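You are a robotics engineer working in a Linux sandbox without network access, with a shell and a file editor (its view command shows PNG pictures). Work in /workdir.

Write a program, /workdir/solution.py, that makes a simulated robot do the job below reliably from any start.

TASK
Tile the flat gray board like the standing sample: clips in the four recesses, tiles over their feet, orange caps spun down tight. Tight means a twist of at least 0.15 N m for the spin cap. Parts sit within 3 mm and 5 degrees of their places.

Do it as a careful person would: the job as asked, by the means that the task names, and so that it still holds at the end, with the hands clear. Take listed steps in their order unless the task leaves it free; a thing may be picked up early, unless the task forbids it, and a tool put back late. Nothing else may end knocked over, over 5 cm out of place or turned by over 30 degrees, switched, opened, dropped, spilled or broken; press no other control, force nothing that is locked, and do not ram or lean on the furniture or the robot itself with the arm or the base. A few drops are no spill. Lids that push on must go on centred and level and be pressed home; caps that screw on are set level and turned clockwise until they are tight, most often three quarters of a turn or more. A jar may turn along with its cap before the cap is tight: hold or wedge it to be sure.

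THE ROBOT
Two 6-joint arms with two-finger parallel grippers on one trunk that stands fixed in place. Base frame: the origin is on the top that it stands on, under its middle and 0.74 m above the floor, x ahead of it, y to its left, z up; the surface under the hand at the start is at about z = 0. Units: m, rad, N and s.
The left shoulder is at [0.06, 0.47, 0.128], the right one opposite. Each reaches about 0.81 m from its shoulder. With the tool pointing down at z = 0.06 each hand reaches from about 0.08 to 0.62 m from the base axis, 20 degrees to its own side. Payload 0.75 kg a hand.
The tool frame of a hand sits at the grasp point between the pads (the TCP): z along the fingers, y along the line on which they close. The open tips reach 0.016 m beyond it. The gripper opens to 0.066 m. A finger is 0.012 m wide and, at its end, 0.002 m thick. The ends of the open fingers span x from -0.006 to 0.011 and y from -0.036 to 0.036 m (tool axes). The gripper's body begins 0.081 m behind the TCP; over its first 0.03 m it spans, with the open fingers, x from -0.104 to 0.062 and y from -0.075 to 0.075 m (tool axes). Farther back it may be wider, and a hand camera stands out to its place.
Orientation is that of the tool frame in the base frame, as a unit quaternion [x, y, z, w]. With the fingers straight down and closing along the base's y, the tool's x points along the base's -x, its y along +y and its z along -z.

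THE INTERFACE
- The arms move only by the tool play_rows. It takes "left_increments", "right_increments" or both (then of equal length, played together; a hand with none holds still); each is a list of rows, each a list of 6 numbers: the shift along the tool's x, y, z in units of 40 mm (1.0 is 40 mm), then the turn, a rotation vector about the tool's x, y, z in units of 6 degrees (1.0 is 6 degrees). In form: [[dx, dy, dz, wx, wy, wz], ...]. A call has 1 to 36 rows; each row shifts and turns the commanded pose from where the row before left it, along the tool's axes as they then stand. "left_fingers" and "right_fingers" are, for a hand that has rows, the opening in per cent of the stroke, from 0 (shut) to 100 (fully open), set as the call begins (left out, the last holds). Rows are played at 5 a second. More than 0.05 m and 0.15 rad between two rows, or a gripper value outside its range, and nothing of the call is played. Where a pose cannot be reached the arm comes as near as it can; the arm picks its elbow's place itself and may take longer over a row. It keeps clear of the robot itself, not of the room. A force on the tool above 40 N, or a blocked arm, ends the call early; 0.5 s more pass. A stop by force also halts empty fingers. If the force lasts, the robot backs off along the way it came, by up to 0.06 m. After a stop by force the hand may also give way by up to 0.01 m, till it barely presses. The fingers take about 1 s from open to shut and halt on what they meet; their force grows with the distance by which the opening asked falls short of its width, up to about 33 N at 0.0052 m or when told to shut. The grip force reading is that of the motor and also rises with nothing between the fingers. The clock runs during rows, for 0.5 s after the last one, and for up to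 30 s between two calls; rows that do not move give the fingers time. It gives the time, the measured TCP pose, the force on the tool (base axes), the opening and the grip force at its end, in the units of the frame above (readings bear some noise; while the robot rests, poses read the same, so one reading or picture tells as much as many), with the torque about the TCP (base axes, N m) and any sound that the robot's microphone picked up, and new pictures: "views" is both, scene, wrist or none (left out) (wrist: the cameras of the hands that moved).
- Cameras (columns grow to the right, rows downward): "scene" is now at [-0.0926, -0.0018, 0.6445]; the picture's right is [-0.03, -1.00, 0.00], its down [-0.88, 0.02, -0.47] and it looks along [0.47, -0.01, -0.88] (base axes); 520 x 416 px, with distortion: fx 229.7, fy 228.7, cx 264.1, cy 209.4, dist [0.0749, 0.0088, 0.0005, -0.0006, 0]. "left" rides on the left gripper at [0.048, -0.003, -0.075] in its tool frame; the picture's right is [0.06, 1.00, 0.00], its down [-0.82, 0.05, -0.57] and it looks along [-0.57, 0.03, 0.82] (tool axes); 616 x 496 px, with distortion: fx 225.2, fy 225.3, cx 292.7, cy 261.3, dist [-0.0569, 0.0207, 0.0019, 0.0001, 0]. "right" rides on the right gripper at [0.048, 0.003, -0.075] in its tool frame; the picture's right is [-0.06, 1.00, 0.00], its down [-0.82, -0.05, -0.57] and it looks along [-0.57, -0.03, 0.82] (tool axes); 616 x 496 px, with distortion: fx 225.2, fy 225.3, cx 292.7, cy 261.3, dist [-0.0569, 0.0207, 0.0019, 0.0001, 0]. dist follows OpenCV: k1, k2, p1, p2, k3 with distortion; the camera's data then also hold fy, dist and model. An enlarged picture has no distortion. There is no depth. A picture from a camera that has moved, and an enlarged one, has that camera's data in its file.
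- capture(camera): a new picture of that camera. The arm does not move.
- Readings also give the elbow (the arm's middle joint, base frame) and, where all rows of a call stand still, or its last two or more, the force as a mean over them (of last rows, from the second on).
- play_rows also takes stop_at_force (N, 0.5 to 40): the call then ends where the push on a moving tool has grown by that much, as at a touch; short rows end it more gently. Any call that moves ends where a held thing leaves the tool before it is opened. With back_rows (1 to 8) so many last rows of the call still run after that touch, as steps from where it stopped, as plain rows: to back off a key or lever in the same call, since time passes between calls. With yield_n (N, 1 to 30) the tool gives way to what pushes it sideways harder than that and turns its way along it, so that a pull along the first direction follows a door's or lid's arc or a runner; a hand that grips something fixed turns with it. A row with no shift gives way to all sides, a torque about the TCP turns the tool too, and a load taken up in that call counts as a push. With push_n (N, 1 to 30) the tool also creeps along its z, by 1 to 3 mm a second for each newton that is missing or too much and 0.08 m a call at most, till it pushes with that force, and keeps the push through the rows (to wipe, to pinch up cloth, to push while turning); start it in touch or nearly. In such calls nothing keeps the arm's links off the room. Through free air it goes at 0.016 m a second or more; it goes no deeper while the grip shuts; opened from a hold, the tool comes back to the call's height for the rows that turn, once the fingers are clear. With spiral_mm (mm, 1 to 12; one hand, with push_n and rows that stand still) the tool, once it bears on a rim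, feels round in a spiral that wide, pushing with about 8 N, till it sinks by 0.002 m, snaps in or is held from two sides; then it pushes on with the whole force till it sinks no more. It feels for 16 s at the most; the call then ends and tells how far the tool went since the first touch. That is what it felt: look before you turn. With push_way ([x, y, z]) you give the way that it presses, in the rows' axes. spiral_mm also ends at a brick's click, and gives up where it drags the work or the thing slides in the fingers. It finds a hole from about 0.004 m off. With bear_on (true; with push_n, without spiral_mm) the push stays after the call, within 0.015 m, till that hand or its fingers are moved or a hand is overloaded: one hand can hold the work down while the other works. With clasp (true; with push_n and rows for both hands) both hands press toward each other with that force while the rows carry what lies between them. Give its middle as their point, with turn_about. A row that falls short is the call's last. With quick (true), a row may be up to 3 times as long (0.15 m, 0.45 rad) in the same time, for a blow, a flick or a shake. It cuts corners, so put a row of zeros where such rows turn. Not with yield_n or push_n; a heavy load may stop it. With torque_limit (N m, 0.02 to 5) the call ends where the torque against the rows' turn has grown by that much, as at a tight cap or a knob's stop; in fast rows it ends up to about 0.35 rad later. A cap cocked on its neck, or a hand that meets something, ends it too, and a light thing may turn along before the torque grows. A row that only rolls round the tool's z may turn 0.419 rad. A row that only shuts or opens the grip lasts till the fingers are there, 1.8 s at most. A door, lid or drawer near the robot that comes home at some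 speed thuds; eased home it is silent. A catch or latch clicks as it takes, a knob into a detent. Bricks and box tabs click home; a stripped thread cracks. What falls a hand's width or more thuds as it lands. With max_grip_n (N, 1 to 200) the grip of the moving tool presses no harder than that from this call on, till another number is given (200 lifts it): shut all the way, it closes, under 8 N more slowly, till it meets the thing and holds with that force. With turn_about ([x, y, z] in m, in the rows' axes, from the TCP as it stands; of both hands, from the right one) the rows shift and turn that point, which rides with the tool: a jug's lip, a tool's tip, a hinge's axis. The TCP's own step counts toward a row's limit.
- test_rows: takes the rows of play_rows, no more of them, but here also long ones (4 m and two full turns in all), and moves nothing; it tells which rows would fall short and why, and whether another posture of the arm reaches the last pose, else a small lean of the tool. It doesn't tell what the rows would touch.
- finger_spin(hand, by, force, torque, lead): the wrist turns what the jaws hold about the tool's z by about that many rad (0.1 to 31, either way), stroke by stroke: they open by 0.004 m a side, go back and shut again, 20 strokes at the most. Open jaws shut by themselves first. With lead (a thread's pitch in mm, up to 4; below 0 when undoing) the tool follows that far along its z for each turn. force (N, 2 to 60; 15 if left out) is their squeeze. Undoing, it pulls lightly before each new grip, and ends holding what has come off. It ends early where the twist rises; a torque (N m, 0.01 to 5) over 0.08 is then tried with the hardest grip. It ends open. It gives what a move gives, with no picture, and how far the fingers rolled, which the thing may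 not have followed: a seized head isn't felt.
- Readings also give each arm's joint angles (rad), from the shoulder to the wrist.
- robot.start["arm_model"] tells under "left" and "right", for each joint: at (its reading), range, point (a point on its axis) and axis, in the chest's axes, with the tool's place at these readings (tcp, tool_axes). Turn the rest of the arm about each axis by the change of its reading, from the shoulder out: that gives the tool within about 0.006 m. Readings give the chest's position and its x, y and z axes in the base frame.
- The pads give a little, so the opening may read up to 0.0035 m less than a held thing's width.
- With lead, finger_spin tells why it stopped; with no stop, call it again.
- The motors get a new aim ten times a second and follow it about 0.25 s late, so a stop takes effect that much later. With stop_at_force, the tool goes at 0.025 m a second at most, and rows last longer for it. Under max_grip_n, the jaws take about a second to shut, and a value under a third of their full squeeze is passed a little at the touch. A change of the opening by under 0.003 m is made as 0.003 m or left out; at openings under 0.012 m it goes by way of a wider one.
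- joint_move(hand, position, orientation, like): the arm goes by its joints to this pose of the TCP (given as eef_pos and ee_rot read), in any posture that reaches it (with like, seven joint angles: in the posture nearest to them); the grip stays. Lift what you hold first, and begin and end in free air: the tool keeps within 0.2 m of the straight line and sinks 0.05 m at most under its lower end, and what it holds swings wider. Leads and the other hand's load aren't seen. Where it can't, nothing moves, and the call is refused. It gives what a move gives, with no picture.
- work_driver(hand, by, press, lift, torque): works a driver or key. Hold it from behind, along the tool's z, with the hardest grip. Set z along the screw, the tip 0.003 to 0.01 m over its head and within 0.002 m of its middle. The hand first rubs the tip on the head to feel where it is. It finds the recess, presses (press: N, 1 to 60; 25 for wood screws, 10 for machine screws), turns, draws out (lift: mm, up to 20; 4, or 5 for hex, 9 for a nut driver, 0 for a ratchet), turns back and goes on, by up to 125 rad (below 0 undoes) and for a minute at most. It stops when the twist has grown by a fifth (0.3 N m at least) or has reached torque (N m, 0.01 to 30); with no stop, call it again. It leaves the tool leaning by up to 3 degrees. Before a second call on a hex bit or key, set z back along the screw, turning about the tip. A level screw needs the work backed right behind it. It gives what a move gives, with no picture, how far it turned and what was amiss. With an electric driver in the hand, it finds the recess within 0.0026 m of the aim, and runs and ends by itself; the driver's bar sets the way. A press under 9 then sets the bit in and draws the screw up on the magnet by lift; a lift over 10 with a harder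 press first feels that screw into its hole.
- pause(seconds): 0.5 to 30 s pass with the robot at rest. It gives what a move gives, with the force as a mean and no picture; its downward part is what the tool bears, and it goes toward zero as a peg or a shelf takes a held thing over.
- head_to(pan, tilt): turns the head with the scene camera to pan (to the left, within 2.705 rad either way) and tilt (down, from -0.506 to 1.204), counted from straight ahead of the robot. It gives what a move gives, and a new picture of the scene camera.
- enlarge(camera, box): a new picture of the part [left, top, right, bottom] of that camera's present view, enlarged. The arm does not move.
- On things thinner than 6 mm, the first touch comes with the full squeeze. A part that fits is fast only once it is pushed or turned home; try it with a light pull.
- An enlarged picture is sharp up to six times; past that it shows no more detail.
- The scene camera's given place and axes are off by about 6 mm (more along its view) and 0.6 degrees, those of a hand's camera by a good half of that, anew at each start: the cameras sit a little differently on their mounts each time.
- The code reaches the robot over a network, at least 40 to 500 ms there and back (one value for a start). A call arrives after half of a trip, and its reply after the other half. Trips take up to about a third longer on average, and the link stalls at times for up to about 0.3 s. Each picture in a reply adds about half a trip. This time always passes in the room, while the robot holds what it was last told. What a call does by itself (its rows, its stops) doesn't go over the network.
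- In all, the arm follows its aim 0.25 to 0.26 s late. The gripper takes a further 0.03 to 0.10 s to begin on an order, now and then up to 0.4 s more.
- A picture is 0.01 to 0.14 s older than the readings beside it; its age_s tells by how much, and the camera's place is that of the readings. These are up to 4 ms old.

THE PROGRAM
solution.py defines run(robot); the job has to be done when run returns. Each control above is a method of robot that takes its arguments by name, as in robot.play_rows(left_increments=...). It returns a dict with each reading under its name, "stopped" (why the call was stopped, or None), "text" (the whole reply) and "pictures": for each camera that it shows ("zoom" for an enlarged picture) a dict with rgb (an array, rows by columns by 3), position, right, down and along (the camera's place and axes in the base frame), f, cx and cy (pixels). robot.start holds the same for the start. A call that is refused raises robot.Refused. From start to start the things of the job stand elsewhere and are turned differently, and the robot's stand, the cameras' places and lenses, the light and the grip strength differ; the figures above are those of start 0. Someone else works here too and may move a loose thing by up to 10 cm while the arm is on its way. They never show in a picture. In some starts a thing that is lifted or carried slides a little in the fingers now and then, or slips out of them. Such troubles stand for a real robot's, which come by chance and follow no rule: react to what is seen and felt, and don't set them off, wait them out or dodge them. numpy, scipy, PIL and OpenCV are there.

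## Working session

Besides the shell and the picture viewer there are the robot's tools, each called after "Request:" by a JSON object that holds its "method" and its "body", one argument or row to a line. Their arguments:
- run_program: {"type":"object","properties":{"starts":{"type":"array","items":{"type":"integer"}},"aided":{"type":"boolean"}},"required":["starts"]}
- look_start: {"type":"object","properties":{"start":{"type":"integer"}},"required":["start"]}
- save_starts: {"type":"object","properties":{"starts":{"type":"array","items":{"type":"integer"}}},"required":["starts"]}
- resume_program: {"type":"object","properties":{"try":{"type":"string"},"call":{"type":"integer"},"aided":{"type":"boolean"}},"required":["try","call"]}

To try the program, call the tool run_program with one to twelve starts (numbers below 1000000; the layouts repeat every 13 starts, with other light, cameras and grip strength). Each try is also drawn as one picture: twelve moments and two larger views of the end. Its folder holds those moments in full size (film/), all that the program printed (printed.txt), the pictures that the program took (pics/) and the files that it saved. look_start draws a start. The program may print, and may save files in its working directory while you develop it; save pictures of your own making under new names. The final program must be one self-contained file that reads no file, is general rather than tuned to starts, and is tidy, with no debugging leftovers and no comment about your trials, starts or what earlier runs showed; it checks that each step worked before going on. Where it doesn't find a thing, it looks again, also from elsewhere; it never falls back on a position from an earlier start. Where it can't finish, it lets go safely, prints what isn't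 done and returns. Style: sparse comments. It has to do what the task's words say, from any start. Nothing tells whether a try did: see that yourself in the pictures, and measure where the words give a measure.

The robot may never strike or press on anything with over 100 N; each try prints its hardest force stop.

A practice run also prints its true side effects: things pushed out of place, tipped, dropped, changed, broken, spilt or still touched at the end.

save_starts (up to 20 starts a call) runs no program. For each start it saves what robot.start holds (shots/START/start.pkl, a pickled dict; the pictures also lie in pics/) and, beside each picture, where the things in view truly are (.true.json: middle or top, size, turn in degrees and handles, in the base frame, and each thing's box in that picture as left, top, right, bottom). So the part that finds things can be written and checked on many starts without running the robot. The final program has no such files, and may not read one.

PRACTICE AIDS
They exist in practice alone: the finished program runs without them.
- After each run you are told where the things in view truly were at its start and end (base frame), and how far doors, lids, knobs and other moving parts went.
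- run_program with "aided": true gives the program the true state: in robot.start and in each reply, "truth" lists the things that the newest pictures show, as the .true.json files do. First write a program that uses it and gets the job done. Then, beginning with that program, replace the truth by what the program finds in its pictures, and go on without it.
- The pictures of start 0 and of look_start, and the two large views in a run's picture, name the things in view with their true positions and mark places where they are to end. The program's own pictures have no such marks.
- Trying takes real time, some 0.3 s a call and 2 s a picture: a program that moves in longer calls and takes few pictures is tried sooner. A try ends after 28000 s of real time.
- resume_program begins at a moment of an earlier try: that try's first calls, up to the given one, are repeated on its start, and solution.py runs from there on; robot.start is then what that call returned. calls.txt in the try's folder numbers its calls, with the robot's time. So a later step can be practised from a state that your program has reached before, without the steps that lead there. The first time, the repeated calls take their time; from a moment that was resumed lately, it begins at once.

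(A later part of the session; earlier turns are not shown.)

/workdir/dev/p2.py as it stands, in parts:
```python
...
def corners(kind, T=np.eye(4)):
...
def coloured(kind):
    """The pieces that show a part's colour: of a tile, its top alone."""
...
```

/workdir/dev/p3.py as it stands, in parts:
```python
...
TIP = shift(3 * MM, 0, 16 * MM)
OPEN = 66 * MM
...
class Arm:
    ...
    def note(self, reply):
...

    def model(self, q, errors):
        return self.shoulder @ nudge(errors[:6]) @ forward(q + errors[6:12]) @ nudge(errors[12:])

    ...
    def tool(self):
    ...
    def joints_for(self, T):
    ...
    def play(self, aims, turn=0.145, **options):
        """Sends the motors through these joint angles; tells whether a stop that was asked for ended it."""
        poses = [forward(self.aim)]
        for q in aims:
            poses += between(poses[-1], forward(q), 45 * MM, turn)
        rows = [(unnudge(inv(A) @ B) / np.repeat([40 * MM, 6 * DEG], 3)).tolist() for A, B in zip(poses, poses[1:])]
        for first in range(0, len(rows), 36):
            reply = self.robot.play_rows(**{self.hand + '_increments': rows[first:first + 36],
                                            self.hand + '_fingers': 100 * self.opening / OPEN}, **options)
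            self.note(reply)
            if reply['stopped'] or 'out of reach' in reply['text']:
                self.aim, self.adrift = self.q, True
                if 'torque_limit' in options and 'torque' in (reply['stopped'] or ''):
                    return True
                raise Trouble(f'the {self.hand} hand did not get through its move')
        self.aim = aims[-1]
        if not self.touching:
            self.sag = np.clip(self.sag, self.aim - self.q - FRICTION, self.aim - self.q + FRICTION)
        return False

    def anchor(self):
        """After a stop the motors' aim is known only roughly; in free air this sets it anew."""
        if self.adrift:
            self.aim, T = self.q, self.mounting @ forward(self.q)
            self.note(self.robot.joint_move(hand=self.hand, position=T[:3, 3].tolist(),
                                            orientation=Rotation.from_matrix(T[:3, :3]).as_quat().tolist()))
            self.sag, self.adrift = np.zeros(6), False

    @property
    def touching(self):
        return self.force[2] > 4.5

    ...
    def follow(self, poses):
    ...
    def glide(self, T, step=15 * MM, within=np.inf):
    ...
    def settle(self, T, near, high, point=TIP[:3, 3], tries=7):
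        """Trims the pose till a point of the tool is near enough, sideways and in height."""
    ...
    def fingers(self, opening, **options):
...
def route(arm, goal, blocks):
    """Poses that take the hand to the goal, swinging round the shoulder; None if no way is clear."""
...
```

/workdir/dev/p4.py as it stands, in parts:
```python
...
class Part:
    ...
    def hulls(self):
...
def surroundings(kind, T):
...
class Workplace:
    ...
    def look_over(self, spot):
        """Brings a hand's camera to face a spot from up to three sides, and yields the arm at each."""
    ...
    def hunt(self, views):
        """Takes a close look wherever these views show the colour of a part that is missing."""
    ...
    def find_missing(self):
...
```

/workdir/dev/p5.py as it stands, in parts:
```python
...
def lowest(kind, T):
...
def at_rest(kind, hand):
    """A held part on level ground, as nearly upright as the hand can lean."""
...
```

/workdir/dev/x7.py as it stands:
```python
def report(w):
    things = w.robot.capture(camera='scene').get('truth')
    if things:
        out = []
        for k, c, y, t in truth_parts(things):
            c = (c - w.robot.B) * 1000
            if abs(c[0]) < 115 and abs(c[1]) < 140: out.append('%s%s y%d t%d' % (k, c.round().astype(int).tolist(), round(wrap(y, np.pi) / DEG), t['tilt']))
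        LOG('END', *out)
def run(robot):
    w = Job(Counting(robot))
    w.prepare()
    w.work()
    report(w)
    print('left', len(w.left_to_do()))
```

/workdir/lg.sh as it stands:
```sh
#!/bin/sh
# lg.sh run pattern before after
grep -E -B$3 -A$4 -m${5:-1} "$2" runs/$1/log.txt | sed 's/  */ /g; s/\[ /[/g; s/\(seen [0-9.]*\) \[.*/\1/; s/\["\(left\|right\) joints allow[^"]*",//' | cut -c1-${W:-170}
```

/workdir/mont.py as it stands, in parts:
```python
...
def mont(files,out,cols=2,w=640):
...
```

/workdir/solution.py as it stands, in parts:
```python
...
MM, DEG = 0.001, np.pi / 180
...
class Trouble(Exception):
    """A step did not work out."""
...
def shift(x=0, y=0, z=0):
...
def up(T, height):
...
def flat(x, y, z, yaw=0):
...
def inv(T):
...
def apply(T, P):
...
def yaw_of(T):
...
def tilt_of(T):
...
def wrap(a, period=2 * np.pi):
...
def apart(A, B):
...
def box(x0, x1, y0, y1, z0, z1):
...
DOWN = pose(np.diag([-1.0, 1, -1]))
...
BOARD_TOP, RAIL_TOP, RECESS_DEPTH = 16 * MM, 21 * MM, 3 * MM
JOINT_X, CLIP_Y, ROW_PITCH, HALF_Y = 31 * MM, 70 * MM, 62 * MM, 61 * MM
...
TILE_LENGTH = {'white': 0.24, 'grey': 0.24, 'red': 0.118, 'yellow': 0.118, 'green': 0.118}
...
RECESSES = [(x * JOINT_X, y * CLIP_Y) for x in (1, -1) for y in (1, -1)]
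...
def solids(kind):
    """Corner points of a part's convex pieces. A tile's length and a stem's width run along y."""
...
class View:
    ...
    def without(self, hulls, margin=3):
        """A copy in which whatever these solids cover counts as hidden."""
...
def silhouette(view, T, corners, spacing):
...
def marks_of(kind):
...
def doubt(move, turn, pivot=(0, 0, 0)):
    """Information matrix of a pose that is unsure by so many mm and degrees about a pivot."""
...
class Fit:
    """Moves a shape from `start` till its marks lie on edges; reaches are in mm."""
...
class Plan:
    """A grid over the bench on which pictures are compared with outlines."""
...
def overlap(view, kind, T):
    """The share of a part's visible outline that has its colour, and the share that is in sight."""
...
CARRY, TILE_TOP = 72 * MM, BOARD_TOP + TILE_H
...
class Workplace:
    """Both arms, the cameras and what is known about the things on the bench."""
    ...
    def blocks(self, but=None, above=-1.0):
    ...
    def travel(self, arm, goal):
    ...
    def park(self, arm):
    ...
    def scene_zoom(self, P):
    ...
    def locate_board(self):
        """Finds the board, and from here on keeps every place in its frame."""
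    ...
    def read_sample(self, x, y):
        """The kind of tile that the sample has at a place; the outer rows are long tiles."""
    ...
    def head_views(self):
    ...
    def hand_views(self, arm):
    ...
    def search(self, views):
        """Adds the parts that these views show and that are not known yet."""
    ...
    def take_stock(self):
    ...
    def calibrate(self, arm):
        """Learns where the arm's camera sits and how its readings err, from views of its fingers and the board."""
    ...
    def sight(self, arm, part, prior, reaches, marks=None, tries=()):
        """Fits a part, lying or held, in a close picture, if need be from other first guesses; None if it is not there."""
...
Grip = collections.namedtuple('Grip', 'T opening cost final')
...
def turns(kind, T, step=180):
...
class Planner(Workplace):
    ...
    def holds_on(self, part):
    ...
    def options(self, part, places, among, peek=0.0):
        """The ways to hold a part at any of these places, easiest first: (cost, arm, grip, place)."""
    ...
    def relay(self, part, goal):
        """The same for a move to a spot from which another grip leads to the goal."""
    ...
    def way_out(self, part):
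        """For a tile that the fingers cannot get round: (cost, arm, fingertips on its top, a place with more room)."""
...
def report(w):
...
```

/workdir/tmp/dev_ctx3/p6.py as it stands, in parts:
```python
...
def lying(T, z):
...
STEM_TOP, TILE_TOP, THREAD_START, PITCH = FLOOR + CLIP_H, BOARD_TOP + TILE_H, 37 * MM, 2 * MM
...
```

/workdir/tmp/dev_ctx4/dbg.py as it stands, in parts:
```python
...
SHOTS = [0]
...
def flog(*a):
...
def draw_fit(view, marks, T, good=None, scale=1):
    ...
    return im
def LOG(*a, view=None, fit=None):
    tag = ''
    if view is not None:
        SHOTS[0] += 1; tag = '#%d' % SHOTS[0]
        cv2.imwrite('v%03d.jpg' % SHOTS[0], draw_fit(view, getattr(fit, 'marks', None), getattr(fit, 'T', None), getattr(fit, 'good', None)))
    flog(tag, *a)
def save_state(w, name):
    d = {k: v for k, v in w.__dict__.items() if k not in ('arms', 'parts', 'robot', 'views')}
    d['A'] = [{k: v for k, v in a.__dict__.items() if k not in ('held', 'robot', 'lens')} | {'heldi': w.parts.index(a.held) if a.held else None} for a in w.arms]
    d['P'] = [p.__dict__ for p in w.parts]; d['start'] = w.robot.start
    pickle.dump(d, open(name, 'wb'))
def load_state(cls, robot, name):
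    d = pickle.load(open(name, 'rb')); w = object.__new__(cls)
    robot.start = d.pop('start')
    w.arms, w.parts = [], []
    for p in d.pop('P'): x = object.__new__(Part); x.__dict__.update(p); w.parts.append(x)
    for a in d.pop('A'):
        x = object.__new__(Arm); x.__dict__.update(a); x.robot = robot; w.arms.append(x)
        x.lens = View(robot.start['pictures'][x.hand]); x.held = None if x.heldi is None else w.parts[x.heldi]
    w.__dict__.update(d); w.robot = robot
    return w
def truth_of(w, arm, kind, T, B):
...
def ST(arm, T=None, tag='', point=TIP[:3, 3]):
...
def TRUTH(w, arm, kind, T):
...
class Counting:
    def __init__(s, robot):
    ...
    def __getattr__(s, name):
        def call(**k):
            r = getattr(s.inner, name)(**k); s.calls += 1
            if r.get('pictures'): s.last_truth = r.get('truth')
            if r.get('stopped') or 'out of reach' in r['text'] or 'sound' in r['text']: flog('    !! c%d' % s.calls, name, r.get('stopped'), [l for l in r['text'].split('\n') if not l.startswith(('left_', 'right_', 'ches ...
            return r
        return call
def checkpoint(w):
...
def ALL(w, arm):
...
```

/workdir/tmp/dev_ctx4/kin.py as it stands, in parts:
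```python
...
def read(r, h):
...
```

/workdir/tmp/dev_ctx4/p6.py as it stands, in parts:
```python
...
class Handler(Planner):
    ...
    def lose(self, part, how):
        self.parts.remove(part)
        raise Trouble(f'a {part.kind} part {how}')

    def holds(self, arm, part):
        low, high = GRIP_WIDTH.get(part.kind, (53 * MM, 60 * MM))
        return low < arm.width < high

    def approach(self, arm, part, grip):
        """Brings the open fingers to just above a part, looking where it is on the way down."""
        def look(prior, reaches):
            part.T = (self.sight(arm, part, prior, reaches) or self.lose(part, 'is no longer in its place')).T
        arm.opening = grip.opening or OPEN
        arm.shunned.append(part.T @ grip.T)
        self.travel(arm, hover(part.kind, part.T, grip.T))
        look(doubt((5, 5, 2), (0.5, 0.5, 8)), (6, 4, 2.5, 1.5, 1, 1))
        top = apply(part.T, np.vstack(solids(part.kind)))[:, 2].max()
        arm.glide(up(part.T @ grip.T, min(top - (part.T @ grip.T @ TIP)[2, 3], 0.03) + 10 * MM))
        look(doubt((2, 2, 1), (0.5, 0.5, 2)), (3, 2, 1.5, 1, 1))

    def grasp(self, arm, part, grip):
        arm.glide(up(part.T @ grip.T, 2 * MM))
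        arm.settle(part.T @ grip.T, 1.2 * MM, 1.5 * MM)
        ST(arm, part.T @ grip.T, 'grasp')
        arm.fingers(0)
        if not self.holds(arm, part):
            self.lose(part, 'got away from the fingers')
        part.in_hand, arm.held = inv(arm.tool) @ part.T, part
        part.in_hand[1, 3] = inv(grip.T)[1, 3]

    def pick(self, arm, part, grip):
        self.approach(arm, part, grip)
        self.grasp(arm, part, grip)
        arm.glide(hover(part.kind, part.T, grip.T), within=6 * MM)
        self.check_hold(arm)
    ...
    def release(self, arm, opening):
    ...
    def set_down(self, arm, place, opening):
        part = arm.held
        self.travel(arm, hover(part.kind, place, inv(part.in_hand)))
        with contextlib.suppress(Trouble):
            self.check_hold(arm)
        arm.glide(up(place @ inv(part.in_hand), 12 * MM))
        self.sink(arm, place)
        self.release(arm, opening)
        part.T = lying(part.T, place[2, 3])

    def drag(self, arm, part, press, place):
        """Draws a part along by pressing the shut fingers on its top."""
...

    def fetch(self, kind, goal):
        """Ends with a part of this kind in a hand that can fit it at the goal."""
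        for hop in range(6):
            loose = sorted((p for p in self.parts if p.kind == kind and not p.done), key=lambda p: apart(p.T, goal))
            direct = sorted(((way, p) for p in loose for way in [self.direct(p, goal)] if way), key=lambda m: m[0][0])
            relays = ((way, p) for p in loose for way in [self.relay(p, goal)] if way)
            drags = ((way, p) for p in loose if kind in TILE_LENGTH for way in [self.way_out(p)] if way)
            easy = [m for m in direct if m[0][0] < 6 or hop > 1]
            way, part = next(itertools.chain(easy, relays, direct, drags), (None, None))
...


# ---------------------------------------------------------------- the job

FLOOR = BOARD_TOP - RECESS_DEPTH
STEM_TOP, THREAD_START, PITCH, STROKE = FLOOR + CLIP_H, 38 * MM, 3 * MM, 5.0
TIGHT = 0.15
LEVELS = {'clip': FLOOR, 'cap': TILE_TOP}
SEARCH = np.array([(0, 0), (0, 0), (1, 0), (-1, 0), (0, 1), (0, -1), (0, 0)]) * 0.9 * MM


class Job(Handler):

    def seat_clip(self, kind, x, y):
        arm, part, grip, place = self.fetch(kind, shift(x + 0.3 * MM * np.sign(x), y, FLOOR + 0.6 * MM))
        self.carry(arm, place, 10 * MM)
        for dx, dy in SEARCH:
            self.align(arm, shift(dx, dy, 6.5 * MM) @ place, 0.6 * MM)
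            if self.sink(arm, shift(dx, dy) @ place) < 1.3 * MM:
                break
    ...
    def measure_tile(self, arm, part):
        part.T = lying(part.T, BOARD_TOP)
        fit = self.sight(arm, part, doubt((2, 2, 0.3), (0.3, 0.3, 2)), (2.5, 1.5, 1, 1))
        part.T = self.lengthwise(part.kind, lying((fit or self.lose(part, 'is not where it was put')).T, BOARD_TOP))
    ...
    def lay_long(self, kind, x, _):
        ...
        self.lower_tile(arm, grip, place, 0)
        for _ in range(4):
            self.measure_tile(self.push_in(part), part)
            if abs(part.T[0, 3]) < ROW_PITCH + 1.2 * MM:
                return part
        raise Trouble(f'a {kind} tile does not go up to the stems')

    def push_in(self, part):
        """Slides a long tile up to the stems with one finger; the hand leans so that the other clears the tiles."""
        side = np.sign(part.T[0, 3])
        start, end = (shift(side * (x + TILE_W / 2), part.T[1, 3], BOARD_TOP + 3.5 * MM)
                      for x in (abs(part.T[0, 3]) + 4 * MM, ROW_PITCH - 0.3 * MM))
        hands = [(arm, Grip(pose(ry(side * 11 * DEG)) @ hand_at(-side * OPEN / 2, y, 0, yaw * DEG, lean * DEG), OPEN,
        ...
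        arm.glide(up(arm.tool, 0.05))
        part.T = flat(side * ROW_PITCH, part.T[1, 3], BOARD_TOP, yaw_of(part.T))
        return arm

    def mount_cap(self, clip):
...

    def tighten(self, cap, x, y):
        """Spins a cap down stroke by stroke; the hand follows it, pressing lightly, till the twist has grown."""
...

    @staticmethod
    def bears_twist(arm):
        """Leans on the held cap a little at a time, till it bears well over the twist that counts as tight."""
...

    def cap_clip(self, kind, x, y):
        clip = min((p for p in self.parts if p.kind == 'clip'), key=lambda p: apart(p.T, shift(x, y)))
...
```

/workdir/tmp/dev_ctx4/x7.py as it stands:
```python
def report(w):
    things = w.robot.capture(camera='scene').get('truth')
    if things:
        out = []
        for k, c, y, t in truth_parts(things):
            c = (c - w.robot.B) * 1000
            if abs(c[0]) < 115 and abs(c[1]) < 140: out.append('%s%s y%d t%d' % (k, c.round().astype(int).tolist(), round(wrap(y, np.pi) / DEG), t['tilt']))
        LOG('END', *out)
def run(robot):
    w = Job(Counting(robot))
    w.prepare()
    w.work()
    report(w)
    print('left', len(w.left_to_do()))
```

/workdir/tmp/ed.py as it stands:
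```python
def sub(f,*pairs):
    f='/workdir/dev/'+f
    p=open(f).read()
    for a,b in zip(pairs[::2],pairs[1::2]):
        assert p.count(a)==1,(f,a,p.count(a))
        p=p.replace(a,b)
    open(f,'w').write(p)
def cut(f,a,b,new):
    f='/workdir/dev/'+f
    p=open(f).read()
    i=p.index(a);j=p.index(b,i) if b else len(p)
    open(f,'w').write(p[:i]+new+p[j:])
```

```bash
cd /workdir; cat > tmp/e2.py <<'EOF'
from ed import *
sub('p6.py',
"        top = apply(part.T, np.vstack(solids(part.kind)))[:, 2].max()\n","        top = corners(part.kind, part.T)[:, 2].max()\n",
'''        look(doubt((5, 5, 2), (0.5, 0.5, 8)), (6, 4, 2.5, 1.5, 1, 1))
''','''        look((5, 5, 2), (0.5, 0.5, 8), (6, 4, 2.5, 1.5, 1, 1))
''',
'''        look(doubt((2, 2, 1), (0.5, 0.5, 2)), (3, 2, 1.5, 1, 1))
''','''        look((2, 2, 1), (0.5, 0.5, 2), (3, 2, 1.5, 1, 1))
''',
'''        def look(prior, reaches):
            part.T = (self.sight(arm, part, prior, reaches) or self.lose(part, 'is no longer in its place')).T
''','''        def look(move, turn, reaches):
            level = np.kron(np.eye(2), part.T[:3, :3])
            fit = self.sight(arm, part, level.T @ doubt(move, turn) @ level, reaches)
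            part.T = (fit or self.lose(part, 'is no longer in its place')).T
''',
'''        self.parts.remove(part)
        self.take_stock()

''','''        self.parts.remove(part)

    def put_aside(self, arm):
        """Sets the held part down beside the board; one that was tipped over is left to drop onto its foot."""
        part = arm.held
        arm.glide(up(arm.tool, CARRY - lowest(part.kind, arm.tool @ part.in_hand)), within=8 * MM)
        grip = Grip(inv(part.in_hand), min(arm.width + 20 * MM, OPEN), 0, False)
        rest, tipped = at_rest(part.kind, grip.T), part.tipped
        spots = sorted((s for s in self.spots(part) if not s[0][2, 3]), key=lambda s: apart(s[0], arm.tool) - 8 * min(s[1], 0.04))
        ways = (way for T, _ in spots
                for way in self.options(part, [P @ rest for P in turns(part.kind, T)], [(arm, grip)]) if way[0] < 3)
        place = next(ways, [part.T])[3 if tipped else 3]
        LOG('aside', part.kind, place[:3, 3] * 1000, 'tilt', round(tilt_of(place) / DEG))
        self.set_down(arm, place, grip.opening)
        if tipped or tilt_of(place) > 3 * DEG:
            self.parts.remove(part)

    def clear_away(self, parts):
        """Moves one of these parts onto the open bench, or draws a tile to where the fingers get round it."""
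        tiles = sorted((p for p in parts if p.kind in TILE_LENGTH), key=lambda p: -p.T[2, 3])
        for part in tiles or parts:
            for _, arm, grip, _ in self.options(part, [part.T], self.holds_on(part)):
                LOG('clear', part.kind, part.T[:3, 3] * 1000, 'tilt', round(tilt_of(part.T) / DEG), arm.hand, 'tool tilt', 180 - round(tilt_of(part.T @ grip.T) / DEG))
                self.pick(arm, part, grip)
                return self.put_aside(arm)
        for part in tiles:
            way = self.way_out(part)
            if way:
                LOG('drag', part.kind, part.T[:3, 3] * 1000, way[3][:3, 3] * 1000)
                return self.drag(way[1], part, *way[2:])
        raise Trouble(f'no hand can get at a {(tiles or parts)[0].kind} part')

''',
"        place = next(ways, [part.T])[3 if tipped else 3]\n","        place = next((way[3] for way in ways), part.T)\n",
)
cut('p6.py','    def fetch(self','\n\n# ---------------------------------------------------------------- the job','''    def loose(self, kind):
        """The parts of a kind that are still to be used; if none is known, the hands look over the bench too."""
        for arm in self.arms:
            if all(p.done for p in self.parts if p.kind == kind):
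                self.hunt(self.hand_views(arm))
        parts = [p for p in self.parts if p.kind == kind and not p.done]
        if not parts:
            raise Trouble(f'a {kind} part is not to be found')
        return parts

    def fetch(self, kind, goal):
        """Ends with a part of this kind in a hand that can fit it at the goal."""
        for hop in range(6):
            loose = sorted(self.loose(kind), key=lambda p: apart(p.T, goal))
            upright = [p for p in loose if not p.tipped]
            direct = sorted(((way, p) for p in upright for way in [self.direct(p, goal)] if way), key=lambda m: m[0][0])
            relays = ((way, p) for p in upright for way in [self.relay(p, goal)] if way)
            easy = [m for m in direct if m[0][0] < 6 or hop > 1]
            way, part = next(itertools.chain(easy, relays, direct), (None, None))
            if way is None:
                self.clear_away([p for p in loose if p.tipped] or loose)
                self.find_missing()
                continue
            _, arm, grip, place = way
            LOG('fetch', kind, part.T[:3, 3] * 1000, arm.hand, 'direct' if any(way is m[0] for m in direct) else 'relay', place[:3, 3] * 1000, 'lean %.0f' % (np.arcsin(grip.T[2, 0]) / DEG), 'y %.0f' % ((grip.T @ TIP)[1, 3] * 1000), 'cost %.1f' % way[0])
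            self.pick(arm, part, grip)
            if any(way is m[0] for m in direct):
                return arm, part, grip, place
            self.set_down(arm, place, grip.opening)
        raise Trouble(f'no {kind} part can be brought to its place')
''')
sub('p6.py',
'''        self.release(arm, opening)
        part.T = lying(part.T, place[2, 3])
''','''        self.release(arm, opening)
        part.T = lying(part.T, place[2, 3])
''',
"LEVELS = {'clip': FLOOR, 'cap': TILE_TOP}\n","Step = collections.namedtuple('Step', 'layer action kind x y')\n",
"ROW_PITCH - 0.3 * MM))","ROW_PITCH - 0.8 * MM))",
'''        for _ in range(4):
            self.measure_tile(self.push_in(part), part)
            if abs(part.T[0, 3]) < ROW_PITCH + 1.2 * MM:
                return part
        raise Trouble(f'a {kind} tile does not go up to the stems')

    def push_in(self, part):
''','''        self.close_joint(part)
        return part

    def close_joint(self, part):
        for _ in range(4):
            self.measure_tile(self.push_in(part), part)
            if abs(part.T[0, 3]) < ROW_PITCH + MM:
                return
        raise Trouble(f'a {part.kind} tile does not go up to the stems')

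    def push_in(self, part):
''',
"        part.T = flat(side * ROW_PITCH, part.T[1, 3], BOARD_TOP, yaw_of(part.T))\n","        part.T = flat(side * ROW_PITCH, part.T[1, 3], BOARD_TOP, round(yaw_of(part.T) / np.pi) * np.pi)\n",
"doubt((2, 2, 0.3), (0.3, 0.3, 2)), (2.5, 1.5, 1, 1))","doubt((2, 2, 0.3), (0.3, 0.3, 2)), (4, 2.5, 1.5, 1, 1))",
)
cut('p6.py','    def tighten(self','    @staticmethod\n    def bears_twist','''    def stroke(self, arm, cap, clip, angle):
        """Turns a cap with the wrist, following its thread and pressing lightly; tells whether it is tight."""
        def over(height):
            T = shift(*clip.T[:2, 3], height) @ DOWN @ shift(z=-TIP[2, 3])
            return T @ flat(0, 0, 0, -angle / 2 - arm.joints_for(T)[5])
        axis, roll = np.array([0, 0, TIP[2, 3]]), np.eye(6)[5]
        arm.opening = 40 * MM
        if np.linalg.norm(apply(arm.tool, axis) - cap.T[:3, 3]) > 25 * MM:
            self.travel(arm, over(CARRY))
        else:
            arm.play([np.r_[arm.aim[:5], a] for a in np.linspace(arm.aim[5], -angle / 2, 14)[1:]], 0.41)
        self.measure_cap(arm, cap)
        arm.settle(over(cap.T[2, 3] + 14 * MM), 0.7 * MM, 3 * MM, axis)
        ST(arm, over(cap.T[2, 3] + 14 * MM), 'ready', axis)
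        arm.fingers(0)
        down = (arm.joints_for(up(arm.tool, -MM)) - arm.q) / MM
        aims = [arm.aim + roll * a + down * (np.clip(a * 5, 0, 2) * MM + a / (2 * np.pi) * PITCH)
                for a in np.linspace(0, angle, 36)[1:]]
        stopped = arm.play(aims, torque_limit=TIGHT) if angle > 0 else arm.play(aims)
        ST(arm, None, 'turned', axis); LOG('        ', arm.q[5], arm.reply[arm.hand + '_torque'])
        tight = stopped and self.bears_twist(arm)
        arm.opening = 40 * MM
        arm.play([arm.aim - down * 2 * MM * (not stopped)] * 2)
        arm.anchor()
        return tight

    def measure_cap(self, arm, cap):
        fit = self.sight(arm, cap, doubt((1.5, 1.5, 2), (1.5, 1.5, 0.1)), (3, 2, 1, 1))
        cap.T = fit.T if fit else cap.T
        TRUTH(self, arm, 'cap', cap.T)

''')
cut('p6.py','    def cap_clip(self',None,'''    def cap_on(self, x, y):
        return next((p for p in self.parts if p.kind == 'cap' and apart(p.T, shift(x, y)) < 5 * MM
                     and tilt_of(p.T) < 8 * DEG and p.T[2, 3] < STEM_TOP - 8 * MM), None)

    def cap_clip(self, _, x, y):
        """Mounts a cap and spins it down. If it draws the long tile out, it is eased off and the joint shut again."""
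        clip = min((p for p in self.parts if p.kind == 'clip'), key=lambda p: apart(p.T, shift(x, y)))
        tile = max((p for p in self.parts if p.done and p.kind in TILE_LENGTH), key=lambda p: p.T[0, 3] * x)
        cap = self.cap_on(x, y) or self.mount_cap(clip)
        arm = min(self.arms, key=lambda a: apart(a.shoulder, cap.T))
        for left in range(3, -1, -1):
            tight = any(self.stroke(arm, cap, clip, STROKE) for _ in range(10))
            arm.glide(up(arm.tool, 45 * MM))
            self.measure_cap(arm, cap)
            ALL(self, arm)
            if not tight or cap.T[2, 3] > TILE_TOP + 3 * MM:
                raise Trouble('a cap did not spin down tight')
            self.measure_tile(arm, tile)
            if abs(tile.T[0, 3]) < ROW_PITCH + SLIDE or not left:
                return cap
            LOG('EASE OFF'); print('ease off')
            self.stroke(arm, cap, clip, -2.5)
            arm.glide(up(arm.tool, 45 * MM))
            with contextlib.suppress(Trouble):
                self.close_joint(tile)

    def in_place(self, view, part):
        """Whether a view shows a fitted part where it belongs; None if too much of it is covered."""
        step = part.done
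        before = [p for p in self.parts if p is not part and (p.kind not in TILE_LENGTH or not p.done)
                  and not (part.kind == 'cap' and p.kind == 'clip')]
        view = view.without([hull for p in before for hull in p.hulls()])
        if overlap(view, part.kind, part.T)[1] < 0.6:
            return None
        marks = standing_marks if part.kind == 'clip' else marks_of(part.kind)
        fit = Fit([view], marks, part.T, doubt((2, 2, 0.3), (0.2, 0.2, 2)), (3, 2, 1.5, 1.5))
        LOG('inspect', part.kind, fit.T[:2, 3] * 1000, 'yaw %.1f share %.2f n %d' % (wrap(yaw_of(fit.T), np.pi) / DEG, fit.share, fit.count), view=view if fit.share < 0.8 else None, fit=fit)
        return fit.share > 0.7 and apart(fit.T, shift(step.x, step.y)) < 2.8 * MM

    def inspect(self):
        """Looks over what is built, closely where in doubt. What has shifted is done again, with all that lies over it."""
        self.find_missing()
        for arm in self.arms:
            self.park(arm)
        view = self.scene_zoom(box(-0.11, 0.11, -0.135, 0.135, BOARD_TOP, STEM_TOP))
        clamped = any(self.cap_on(*r) for r in RECESSES)
        self.faults = []
        for part in sorted((p for p in self.parts if p.done), key=lambda p: -p.done.layer):
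            if part.done is None or self.in_place(view, part) in (True, None):
                continue
            if any(self.in_place(arm.view(surroundings(part.kind, part.T)), part) for arm in self.look_over(part.T)):
                continue
            LOG('DISPLACED', part.kind); print('displaced', part.kind)
            if clamped:
                self.faults.append(part.done)
                continue
            self.parts.remove(part)
            for other in self.parts:
                if other.done and other.done.layer > part.done.layer:
                    other.done = None
            self.find_missing()

    def let_go(self):
        """Frees the hands and lifts them clear."""
        for arm in self.arms:
            if arm.held and self.holds(arm, arm.held):
                with contextlib.suppress(Trouble):
                    self.put_aside(arm)
            if arm.held:
                self.parts.remove(arm.held)
                arm.held = None
            with contextlib.suppress(Trouble):
                if arm.tool[2, 3] < 0.13 or arm.width < arm.opening - 5 * MM or not arm.opening:
                    arm.fingers(max(arm.opening, min(arm.width + 12 * MM, OPEN)))
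                    arm.glide(up(arm.tool, max(0.13 - arm.tool[2, 3], 0)))

    def prepare(self):
        self.locate_board()
        self.steps = [Step(0, 'seat_clip', 'clip', *r) for r in sorted(RECESSES, key=lambda r: -r[1])]
        self.steps += [Step(1, 'lay_half', self.read_sample(0, y), 0, y) for y in (HALF_Y, -HALF_Y)]
        self.steps += [Step(2, 'lay_long', self.read_sample(x, 0), x, 0) for x in (ROW_PITCH, -ROW_PITCH)]
        self.steps += [Step(3, 'cap_clip', 'cap', *r) for r in sorted(RECESSES, key=lambda r: -r[0] * r[1])]
        self.wanted = {step.kind for step in self.steps}
        self.search(self.head_views())
        for arm in self.arms:
            self.calibrate(arm)

    def left_to_do(self):
        return [step for step in self.steps if not any(p.done == step for p in self.parts)]

    def advance(self, step):
        """Does a step, or first takes off the board what does not belong there; tells whether to look all over again."""
        strays = [p for p in self.parts if not p.done and p.on_board and p is not self.cap_on(step.x, step.y)]
        if strays:
            self.clear_away(strays)
            return True
        getattr(self, step.action)(step.kind, step.x, step.y).done = step
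        return all(other.layer != step.layer for other in self.left_to_do())

    def work(self):
        failures, unsure = collections.Counter(), True
        for _ in range(70):
            checkpoint(self)
            try:
                if unsure:
                    unsure = False
                    self.inspect()
                if not self.left_to_do() or failures[self.left_to_do()[0]] > 5:
                    break
                LOG('STEP', *self.left_to_do()[0])
                unsure = self.advance(self.left_to_do()[0])
            except Trouble as trouble:
                LOG('TROUBLE', trouble); print('c%d' % self.robot.calls, *[s.action for s in self.left_to_do()[:1]], trouble)
                checkpoint(self)
                failures.update(self.left_to_do()[:1])
                self.let_go()
                unsure = True
        for arm in self.arms:
            self.park(arm)
''')
sub('p6.py',"TIGHT = 0.15\n","TIGHT, SLIDE = 0.15, 1.8 * MM\n")
sub('p3.py',
'''            reply = self.robot.play_rows(**{self.hand + '_increments': rows[first:first + 36],
                                            self.hand + '_fingers': 100 * self.opening / OPEN}, **options)
            self.note(reply)
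''','''            reply = self.ask(self.robot.play_rows, **options, **{self.hand + '_increments': rows[first:first + 36],
                                                                 self.hand + '_fingers': 100 * self.opening / OPEN})
''',
'''            self.note(self.robot.joint_move(hand=self.hand, position=T[:3, 3].tolist(),
                                            orientation=Rotation.from_matrix(T[:3, :3]).as_quat().tolist()))
            self.sag, self.adrift = np.zeros(6), False
''','''            self.sag, self.adrift = np.zeros(6), False
            with contextlib.suppress(Trouble):
                self.ask(self.robot.joint_move, hand=self.hand, position=T[:3, 3].tolist(),
                         orientation=Rotation.from_matrix(T[:3, :3]).as_quat().tolist())
''',
'''    def model(self, q, errors):''','''    def ask(self, control, **arguments):
        try:
            self.note(control(**arguments))
        except self.robot.Refused as refusal:
            raise Trouble(f'the robot refused a move: {refusal}') from None
        return self.reply

    def model(self, q, errors):''',
"raise Trouble(f'the {self.hand} hand did not get through its move')","raise Trouble(reply['stopped'] or f'a place is out of the {self.hand} arm\\'s reach')",
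)
sub('dbg.py',
"def LOG(*a, view=None, fit=None):\n    tag = ''\n    if view is not None:\n",
"""KEPT = [0]
def KEEP(views, kind, region):
    KEPT[0] += 1
    pickle.dump(([dict(rgb=v.rgb.clip(0, 255).astype(np.uint8), f=v.f, centre=v.centre, T=v.T, hidden=v.hidden) for v in views], kind, region), open('close%02d.pkl' % KEPT[0], 'wb'))
def LOG(*a, view=None, fit=None, shape=None):
    tag = ''
    if shape is not None:
        SHOTS[0] += 1; tag = '#%d' % SHOTS[0]
        cv2.imwrite('v%03d.jpg' % SHOTS[0], draw_fit(view, np.vstack([silhouette(view, shape[1], s, 3 * MM) for s in coloured(shape[0])]), shape[1]))
    elif view is not None:
""",
"                 if r.get('pictures')" if False else "            if r.get('pictures'): s.last_truth = r.get('truth')\n","            if r.get('pictures'): s.last_truth = r.get('truth')\n",
"flog('    !! c%d' % s.calls, name, r.get('stopped'), [l for l in r['text'].split('\\n') if not l.startswith(('left_', 'right_', 'chest', 'head', 't:', 'truth'))])",
"flog('    !! c%d' % s.calls, name, r.get('stopped'), [l[:150] for l in r['text'].split('\\n') if 'reach' in l or 'sound' in l])",
"if k not in ('arms', 'parts', 'robot', 'views')}","if k not in ('arms', 'parts', 'robot', 'views', 'bench')}",
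"    w.__dict__.update(d); w.robot = robot\n","    w.__dict__.update(d); w.robot = robot; x, y = w.base[:2, 3]; w.bench = Plan(x - 0.12, x + 0.78, y - 0.76, y + 0.76, 2.5 * MM)\n",
"    d['P'] = [p.__dict__ for p in w.parts]; d['start'] = w.robot.start\n","    d['P'] = [p.__dict__ | {'done': p.done and tuple(p.done)} for p in w.parts]; d['start'] = w.robot.start; d['steps'] = [tuple(s) for s in w.steps]; d['faults'] = []\n",
"    for p in d.pop('P'): x = object.__new__(Part); x.__dict__.update(p); w.parts.append(x)\n","    d['steps'] = [Step(*s) for s in d['steps']]\n    for p in d.pop('P'): x = object.__new__(Part); x.__dict__.update(p); x.done = x.done and Step(*x.done); w.parts.append(x)\n",
)
EOF
cd tmp && python3 e2.py && cd .. && cat > dev/chaos.py <<'EOF'
def chaos(w, p, most, kinds=('clip', 'cap', 'red', 'yellow', 'white'), late=0.0):
    rng = np.random.default_rng(int(w.robot.start['pictures']['scene']['rgb'].sum()) % 100000 + w.robot.calls)
    count = collections.Counter()
    plain = Workplace.drive
    def drive(self, arm, goal):
        if arm.held and arm.held.kind in kinds and count[arm.held.kind] < most and rng.random() < p:
            count[arm.held.kind] += 1
            arm.anchor()
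            poses = route(arm, goal, self.blocks())
            if poses:
                k = max(1, int(len(poses) * rng.uniform(late, 1.05)))
                arm.follow(poses[:k])
                keep = arm.opening = min(arm.width + 8 * MM, OPEN)
                arm.follow((poses[k:k + 3] + poses[-1:] * 3)[:3])
                arm.fingers(0)
                LOG('CHAOS', arm.held.kind, arm.tool[:3, 3] * 1000); print('chaos', arm.held.kind)
                raise Trouble('dropped on purpose')
        plain(self, arm, goal)
    Workplace.drive = drive
EOF
cat > dev/x9.py <<'EOF'
def run(robot):
    w = Job(Counting(robot))
    w.prepare()
    chaos(w, 0.5, 2, late=0.5)
    w.work()
    report(w)
    print('left', len(w.left_to_do()), w.faults)
EOF
./build.sh dev/dbg.py dev/chaos.py dev/x9.py && python3 -m pyflakes solution.py 2>&1 | head; grep -n "take_stock\|missing()\|height_of\|LEVELS\|\.sigma" solution.py
```

```text
python3.13: No module named pyflakes
1440:                self.find_missing()
1677:        self.find_missing()
1696:            self.find_missing()
```

```bash
cd /workdir; cat > tmp/e3.py <<'EOF'
from ed import *
sub('p6.py',"part.T)[1] < 0.6:","part.T)[1] < 0.45:",
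"class Job(Handler):\n\n","class Job(Handler):\n    \"\"\"The steps of the job, their order and what to do when one goes wrong.\"\"\"\n\n    def __init__(self, robot):\n        super().__init__(robot)\n        self.steps, self.faults = [], []\n\n")
EOF
cd tmp; python3 e3.py; cd ..; ./build.sh dev/dbg.py dev/chaos.py dev/x9.py; cat > tmp/names.py <<'EOF'
import ast,builtins,sys,collections
src=open(sys.argv[1] if len(sys.argv)>1 else '/workdir/solution.py').read(); t=ast.parse(src)
defs=set(dir(builtins))
for n in ast.walk(t):
    if isinstance(n,(ast.FunctionDef,ast.ClassDef)): defs.add(n.name)
    elif isinstance(n,ast.arg): defs.add(n.arg)
    elif isinstance(n,ast.Name) and isinstance(n.ctx,ast.Store): defs.add(n.id)
    elif isinstance(n,ast.alias): defs.add((n.asname or n.name).split('.')[0])
    elif isinstance(n,ast.ExceptHandler) and n.name: defs.add(n.name)
used=collections.Counter([n.id for n in ast.walk(t) if isinstance(n,ast.Name) and isinstance(n.ctx,ast.Load)]+[n.attr for n in ast.walk(t) if isinstance(n,ast.Attribute) and isinstance(n.ctx,ast.Load)])
print('undefined',{n.id for n in ast.walk(t) if isinstance(n,ast.Name) and n.id not in defs})
attrs={n.attr for n in ast.walk(t) if isinstance(n,ast.Attribute) and isinstance(n.ctx,ast.Store)}|defs
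print('self attrs undefined',{n.attr for n in ast.walk(t) if isinstance(n,ast.Attribute) and isinstance(n.value,ast.Name) and n.value.id in('self','arm','part') and n.attr not in attrs})
top=[n.name for n in ast.walk(t) if isinstance(n,(ast.FunctionDef,ast.ClassDef))]+[x.id for n in t.body if isinstance(n,ast.Assign) for tg in n.targets for x in ast.walk(tg) if isinstance(x,ast.Name)]
print('unused',[n for n in top if not used[n] and not n.startswith('__')])
EOF
python3 tmp/names.py
```

```text
undefined {'report'}
self attrs undefined set()
unused ['st', 'truth_of', 'resume', 'run', 'seat_clip', 'lay_half', 'lay_long', 'cap_clip', 'MOVES']
```

Request:
{"method": "run_program", "body": {
  "starts": [3,7,12,4],
  "aided": true
}}

```text
start 3: the program crashed; ended at 3295 s after 2314 calls; force stops 0; side effects: none; picture: runs/025_start3/film.png
truly, at the start (base frame, m): red half tile middle [0.458, -0.479, 0.005], turned 93.0 degrees; yellow half tile middle [0.299, -0.293, 0.005], turned -18.0 degrees; white long tile middle [0.168, 0.152, 0.005], turned 91.0 degrees; white long tile middle [0.494, 0.208, 0.005], turned -114.0 degrees; leveling clip middle [0.179, -0.266, 0.022], turned 40.0 degrees; leveling clip middle [0.074, -0.293, 0.022], turned -167.0 degrees; leveling clip middle [0.329, -0.489, 0.022], turned -118.0 degrees; leveling clip middle [0.426, -0.57, 0.022], turned -86.0 degrees; spin cap middle [0.476, 0.005, 0.013], turned -16.0 degrees; spin cap middle [0.468, -0.29, 0.013], turned -28.0 degrees; spin cap middle [0.467, -0.172, 0.013], turned -179.0 degrees; spin cap middle [0.298, -0.62, 0.013], turned -140.0 degrees; green half tile middle [0.255, -0.415, 0.005], turned 0.0 degrees; grey long tile middle [0.325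, 0.21, 0.005], turned -90.0 degrees
truly, at the end (base frame, m): red half tile middle [0.458, -0.479, 0.005], turned 93.0 degrees; yellow half tile middle [0.299, -0.293, 0.005], turned -18.0 degrees; white long tile middle [0.168, 0.152, 0.005], turned 91.0 degrees; white long tile middle [0.494, 0.208, 0.005], turned -114.0 degrees; leveling clip middle [0.399, -0.359, 0.022], turned -30.0 degrees; leveling clip middle [0.351, -0.03, 0.035], turned -90.0 degrees; leveling clip middle [0.137, -0.16, 0.022], turned -90.0 degrees; leveling clip middle [0.139, -0.044, 0.022], turned 90.0 degrees; spin cap middle [0.476, 0.005, 0.013], turned -16.0 degrees; spin cap middle [0.468, -0.29, 0.013], turned -28.0 degrees; spin cap middle [0.467, -0.172, 0.013], turned -179.0 degrees; spin cap middle [0.298, -0.62, 0.013], turned -140.0 degrees; green half tile middle [0.255, -0.415, 0.005], turned 0.0 degrees; grey long tile middle [0.325, 0.21, 0.005], turned -90.0 degrees
chaos clip
c56 seat_clip dropped on purpose
chaos clip
c134 seat_clip dropped on purpose
displaced clip
displaced clip
displaced clip
displaced clip
displaced clip
displaced clip
displaced clip
displaced clip
displaced clip
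displaced clip
displaced clip
displaced clip
displaced clip
displaced clip
displaced clip
displaced clip
displaced clip
displaced clip
displaced clip
displaced clip
displaced clip
displaced clip
displaced clip
displaced clip
displaced clip
displaced clip
displaced clip
displaced clip
displaced clip
displaced clip
displaced clip
displaced clip
displaced clip
Traceback (most recent call last):
  File "solution.py", line 1900, in run
    report(w)
    ^^^^^^
NameError: name 'report' is not defined. Did you mean: 'repr'?

start 7: the program crashed; ended at 4397 s after 2504 calls; force stops 0; side effects: none; picture: runs/025_start7/film.png
truly, at the start (base frame, m): red half tile middle [0.28, -0.43, 0.005], turned -162.0 degrees; yellow half tile middle [0.271, -0.208, 0.005], turned 59.0 degrees; white long tile middle [0.049, 0.227, 0.005], turned -47.0 degrees; white long tile middle [0.506, 0.225, 0.005], turned 7.0 degrees; leveling clip middle [0.457, 0.031, 0.022], turned -59.0 degrees; leveling clip middle [0.493, -0.442, 0.022], turned 169.0 degrees; leveling clip middle [0.54, -0.353, 0.022], turned -164.0 degrees; leveling clip middle [0.465, -0.141, 0.022], turned 35.0 degrees; spin cap middle [0.456, 0.11, 0.013], turned -51.0 degrees; spin cap middle [0.131, -0.059, 0.013], turned -137.0 degrees; spin cap middle [0.66, -0.375, 0.013], turned -176.0 degrees; spin cap middle [0.474, -0.268, 0.013], turned 95.0 degrees; green half tile middle [0.255, -0.315, 0.005], turned 0.0 degrees; grey long tile middle [0.325, 0.31, 0.005], turned -90.0 degrees
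truly, at the end (base frame, m): red half tile middle [0.371, -0.388, 0.005], turned -131.0 degrees; yellow half tile middle [0.271, -0.208, 0.005], turned 59.0 degrees; white long tile middle [0.049, 0.227, 0.005], turned -47.0 degrees; white long tile middle [0.506, 0.225, 0.005], turned 7.0 degrees; leveling clip middle [0.352, 0.071, 0.035], turned -90.0 degrees; leveling clip middle [0.289, 0.071, 0.035], turned -90.0 degrees; leveling clip middle [0.179, -0.201, 0.022], turned 150.0 degrees; leveling clip middle [0.381, -0.201, 0.022], turned 120.0 degrees; spin cap middle [0.456, 0.11, 0.013], turned -51.0 degrees; spin cap middle [0.131, -0.059, 0.013], turned -137.0 degrees; spin cap middle [0.66, -0.375, 0.013], turned -176.0 degrees; spin cap middle [0.474, -0.268, 0.013], turned 95.0 degrees; green half tile middle [0.255, -0.315, 0.005], turned 0.0 degrees; grey long tile middle [0.325, 0.31, 0.005], turned -90.0 degrees
chaos clip
c84 seat_clip dropped on purpose
chaos clip
c117 seat_clip dropped on purpose
c188 seat_clip a clip part slipped
displaced clip
displaced clip
displaced clip
displaced clip
displaced clip
displaced clip
displaced clip
displaced clip
displaced clip
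displaced clip
displaced clip
displaced clip
displaced clip
displaced clip
displaced clip
displaced clip
displaced clip
c1489 lay_half a red part slipped
chaos red
displaced clip
displaced clip
displaced clip
displaced clip
displaced clip
displaced clip
c1932 seat_clip stopped in row 4 (right hand): the held thing left the tool; the commanded pose is now the measured one
displaced clip
displaced clip
displaced clip
displaced clip
displaced clip
displaced clip
displaced clip
displaced clip
Traceback (most recent call last):
  File "solution.py", line 1900, in run
    report(w)
    ^^^^^^
NameError: name 'report' is not defined. Did you mean: 'repr'?

start 12: the program crashed; ended at 2862 s after 1805 calls; force stops 0; side effects: none; picture: runs/025_start12/film.png
truly, at the start (base frame, m): red half tile middle [0.274, -0.429, 0.005], turned -179.0 degrees; yellow half tile middle [0.234, -0.219, 0.005], turned -7.0 degrees; white long tile middle [0.086, 0.243, 0.005], turned 119.0 degrees; white long tile middle [0.534, 0.35, 0.005], turned 158.0 degrees; leveling clip middle [0.18, -0.068, 0.022], turned -139.0 degrees; leveling clip middle [0.397, -0.179, 0.022], turned 136.0 degrees; leveling clip middle [0.346, -0.243, 0.022], turned 3.0 degrees; leveling clip middle [0.561, -0.264, 0.022], turned 160.0 degrees; spin cap middle [0.401, -0.412, 0.013], turned 122.0 degrees; spin cap middle [0.46, -0.118, 0.013], turned -19.0 degrees; spin cap middle [0.474, -0.178, 0.013], turned 99.0 degrees; spin cap middle [0.556, -0.358, 0.013], turned -110.0 degrees; green half tile middle [0.255, -0.315, 0.005], turned 0.0 degrees; grey long tile middle [0.325, 0.31, 0.005], turned -90.0 degrees
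truly, at the end (base frame, m): red half tile middle [0.319, 0.061, 0.021], turned 89.0 degrees; yellow half tile middle [0.32, -0.059, 0.021], turned 87.0 degrees; white long tile middle [0.257, 0.0, 0.021], turned 88.0 degrees; white long tile middle [0.383, 0.0, 0.021], turned 91.0 degrees; leveling clip middle [0.351, -0.07, 0.035], turned 89.0 degrees; leveling clip middle [0.29, -0.07, 0.035], turned -93.0 degrees; leveling clip middle [0.35, 0.07, 0.035], turned -93.0 degrees; leveling clip middle [0.289, 0.07, 0.035], turned -94.0 degrees; spin cap middle [0.35, 0.07, 0.039], turned -56.0 degrees; spin cap middle [0.289, 0.07, 0.039], turned 55.0 degrees; spin cap middle [0.351, -0.07, 0.039], turned 19.0 degrees; spin cap middle [0.29, -0.07, 0.039], turned -67.0 degrees; green half tile middle [0.255, -0.315, 0.005], turned 0.0 degrees; grey long tile middle [0.325, 0.31, 0.005], turned -90.0 degrees
chaos clip
c55 seat_clip dropped on purpose
chaos clip
c91 seat_clip dropped on purpose
c194 seat_clip a clip part slipped
displaced clip
displaced clip
displaced clip
displaced clip
displaced clip
displaced clip
displaced clip
c820 lay_half a red part slipped
c854 lay_half no clear way for the right hand
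chaos red
displaced clip
displaced clip
displaced clip
chaos cap
c1583 cap_clip dropped on purpose
ease off
ease off
Traceback (most recent call last):
  File "solution.py", line 1900, in run
    report(w)
    ^^^^^^
NameError: name 'report' is not defined. Did you mean: 'repr'?

start 4: the program crashed; ended at 2470 s after 1340 calls; force stops 0; side effects: none; picture: runs/025_start4/film.png
truly, at the start (base frame, m): red half tile middle [0.31, -0.385, 0.005], turned 55.0 degrees; yellow half tile middle [0.151, -0.086, 0.005], turned 20.0 degrees; white long tile middle [0.09, 0.239, 0.005], turned -39.0 degrees; white long tile middle [0.464, 0.471, 0.005], turned -93.0 degrees; leveling clip middle [0.37, -0.067, 0.022], turned -113.0 degrees; leveling clip middle [0.155, -0.186, 0.022], turned 56.0 degrees; leveling clip middle [0.276, -0.076, 0.022], turned -41.0 degrees; leveling clip middle [0.091, -0.325, 0.022], turned 124.0 degrees; spin cap middle [0.525, -0.337, 0.013], turned -38.0 degrees; spin cap middle [0.386, -0.267, 0.013], turned -156.0 degrees; spin cap middle [0.466, -0.02, 0.013], turned -52.0 degrees; spin cap middle [0.568, -0.176, 0.013], turned 45.0 degrees; green half tile middle [0.255, -0.215, 0.005], turned 0.0 degrees; grey long tile middle [0.325, 0.41, 0.005], turned -90.0 degrees
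truly, at the end (base frame, m): red half tile middle [0.32, 0.161, 0.021], turned 89.0 degrees; yellow half tile middle [0.32, 0.04, 0.021], turned 90.0 degrees; white long tile middle [0.383, 0.101, 0.021], turned -90.0 degrees; white long tile middle [0.258, 0.099, 0.021], turned 90.0 degrees; leveling clip middle [0.29, 0.17, 0.035], turned 88.0 degrees; leveling clip middle [0.351, 0.03, 0.035], turned 88.0 degrees; leveling clip middle [0.351, 0.17, 0.035], turned -93.0 degrees; leveling clip middle [0.289, 0.03, 0.035], turned -93.0 degrees; spin cap middle [0.289, 0.03, 0.039], turned 37.0 degrees; spin cap middle [0.29, 0.17, 0.039], turned -99.0 degrees; spin cap middle [0.351, 0.17, 0.039], turned 99.0 degrees; spin cap middle [0.351, 0.03, 0.039], turned 65.0 degrees; grey long tile middle [0.325, 0.41, 0.005], turned -90.0 degrees; green half tile middle [0.255, -0.215, 0.005], turned 0.0 degrees
chaos clip
c123 seat_clip dropped on purpose
chaos clip
c165 seat_clip dropped on purpose
c235 seat_clip a clip did not sit down in its recess
c311 lay_half stopped in row 24 (right hand): the held thing left the tool; the commanded pose is now the measured one
chaos yellow
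c414 lay_half dropped on purpose
c458 lay_half stopped in row 12 (right hand): the held thing left the tool; the commanded pose is now the measured one
chaos yellow
c502 lay_half dropped on purpose
c544 lay_half stopped in row 4 (right hand): the held thing left the tool; the commanded pose is now the measured one
chaos white
c656 lay_long dropped on purpose
chaos white
c693 lay_long dropped on purpose
chaos cap
c827 cap_clip dropped on purpose
chaos cap
c969 cap_clip dropped on purpose
c1160 cap_clip a cap part is no longer in its place
c1218 cap_clip a cap part is no longer in its place
Traceback (most recent call last):
  File "solution.py", line 1900, in run
    report(w)
    ^^^^^^
NameError: name 'report' is not defined. Did you mean: 'repr'?
```

```bash
cd /workdir; python3 - <<'EOF'
s=open('dev/x7.py').read()
i=s.index('def report');j=s.index('def run')
open('dev/dbg.py','a').write(s[i:j]); open('dev/x7.py','w').write(s[j:])
EOF
./lg.sh 025_start3 DISPLACED 5 0 2; grep -h "inspect clip" runs/025_*/log.txt | awk '{for(i=1;i<=NF;i++) if($i=="share") print $(i+1)}' | sort -n | uniq -c | tr '\n' ' '
```

```text
 TRUTH clip [82. -182. 22.] yaw -12 tilt 0 [0.0, 0.043] {} est [81.92 -181.18 0.8 ] -11.7
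#23 inspect clip [30.76 69.32] yaw 0.3 share 0.58 n 19
#24 inspect clip [30.66 69.69] yaw -0.0 share 0.61 n 20
#25 inspect clip [30.64 70.17] yaw -2.7 share 0.67 n 22
#26 inspect clip [31.33 69.84] yaw 0.1 share 0.64 n 21
 DISPLACED clip
--
CHECKPOINT 284 437.4 cpu 41
#56 inspect clip [-30.86 -70.18] yaw 0.2 share 0.64 n 21
#57 inspect clip [-31.13 -69.56] yaw -0.3 share 0.61 n 20
#58 inspect clip [-31.09 -68.7 ] yaw -4.3 share 0.58 n 19
#59 inspect clip [-30.68 -69.49] yaw -1.9 share 0.61 n 20
 DISPLACED clip
      2 0.27       4 0.33      59 0.36      12 0.39      53 0.42      30 0.45      54 0.48       1 0.49      46 0.52       3 0.54      71 0.55      68 0.58       1 0.60     112 0.61      74 0.64      25 0.67      26 0.70      32 0.73      26 0.76      32 0.79      48 0.82      65 0.85      21 0.88      26 0.91       7 0.94       7 0.97      17 1.00 
```

```bash
cd /workdir; python3 - <<'EOF'
import cv2,numpy as np,sys
sys.path.insert(0,'.')
from mont import mont
ims=[]
for n in (23,24,25,26):
    im=cv2.imread('runs/025_start3/v%03d.jpg'%n)
    g=(im[...,1]>200)&(im[...,0]<80)&(im[...,2]<80)
    y,x=np.array(np.nonzero(g)).mean(1).astype(int); r=35 if n==23 else 130
    ims.append(im[max(y-r,0):y+r,max(x-r,0):x+r])
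mont(ims,'tmp/m.png',4,350)
EOF
```

```text
(no output)
```

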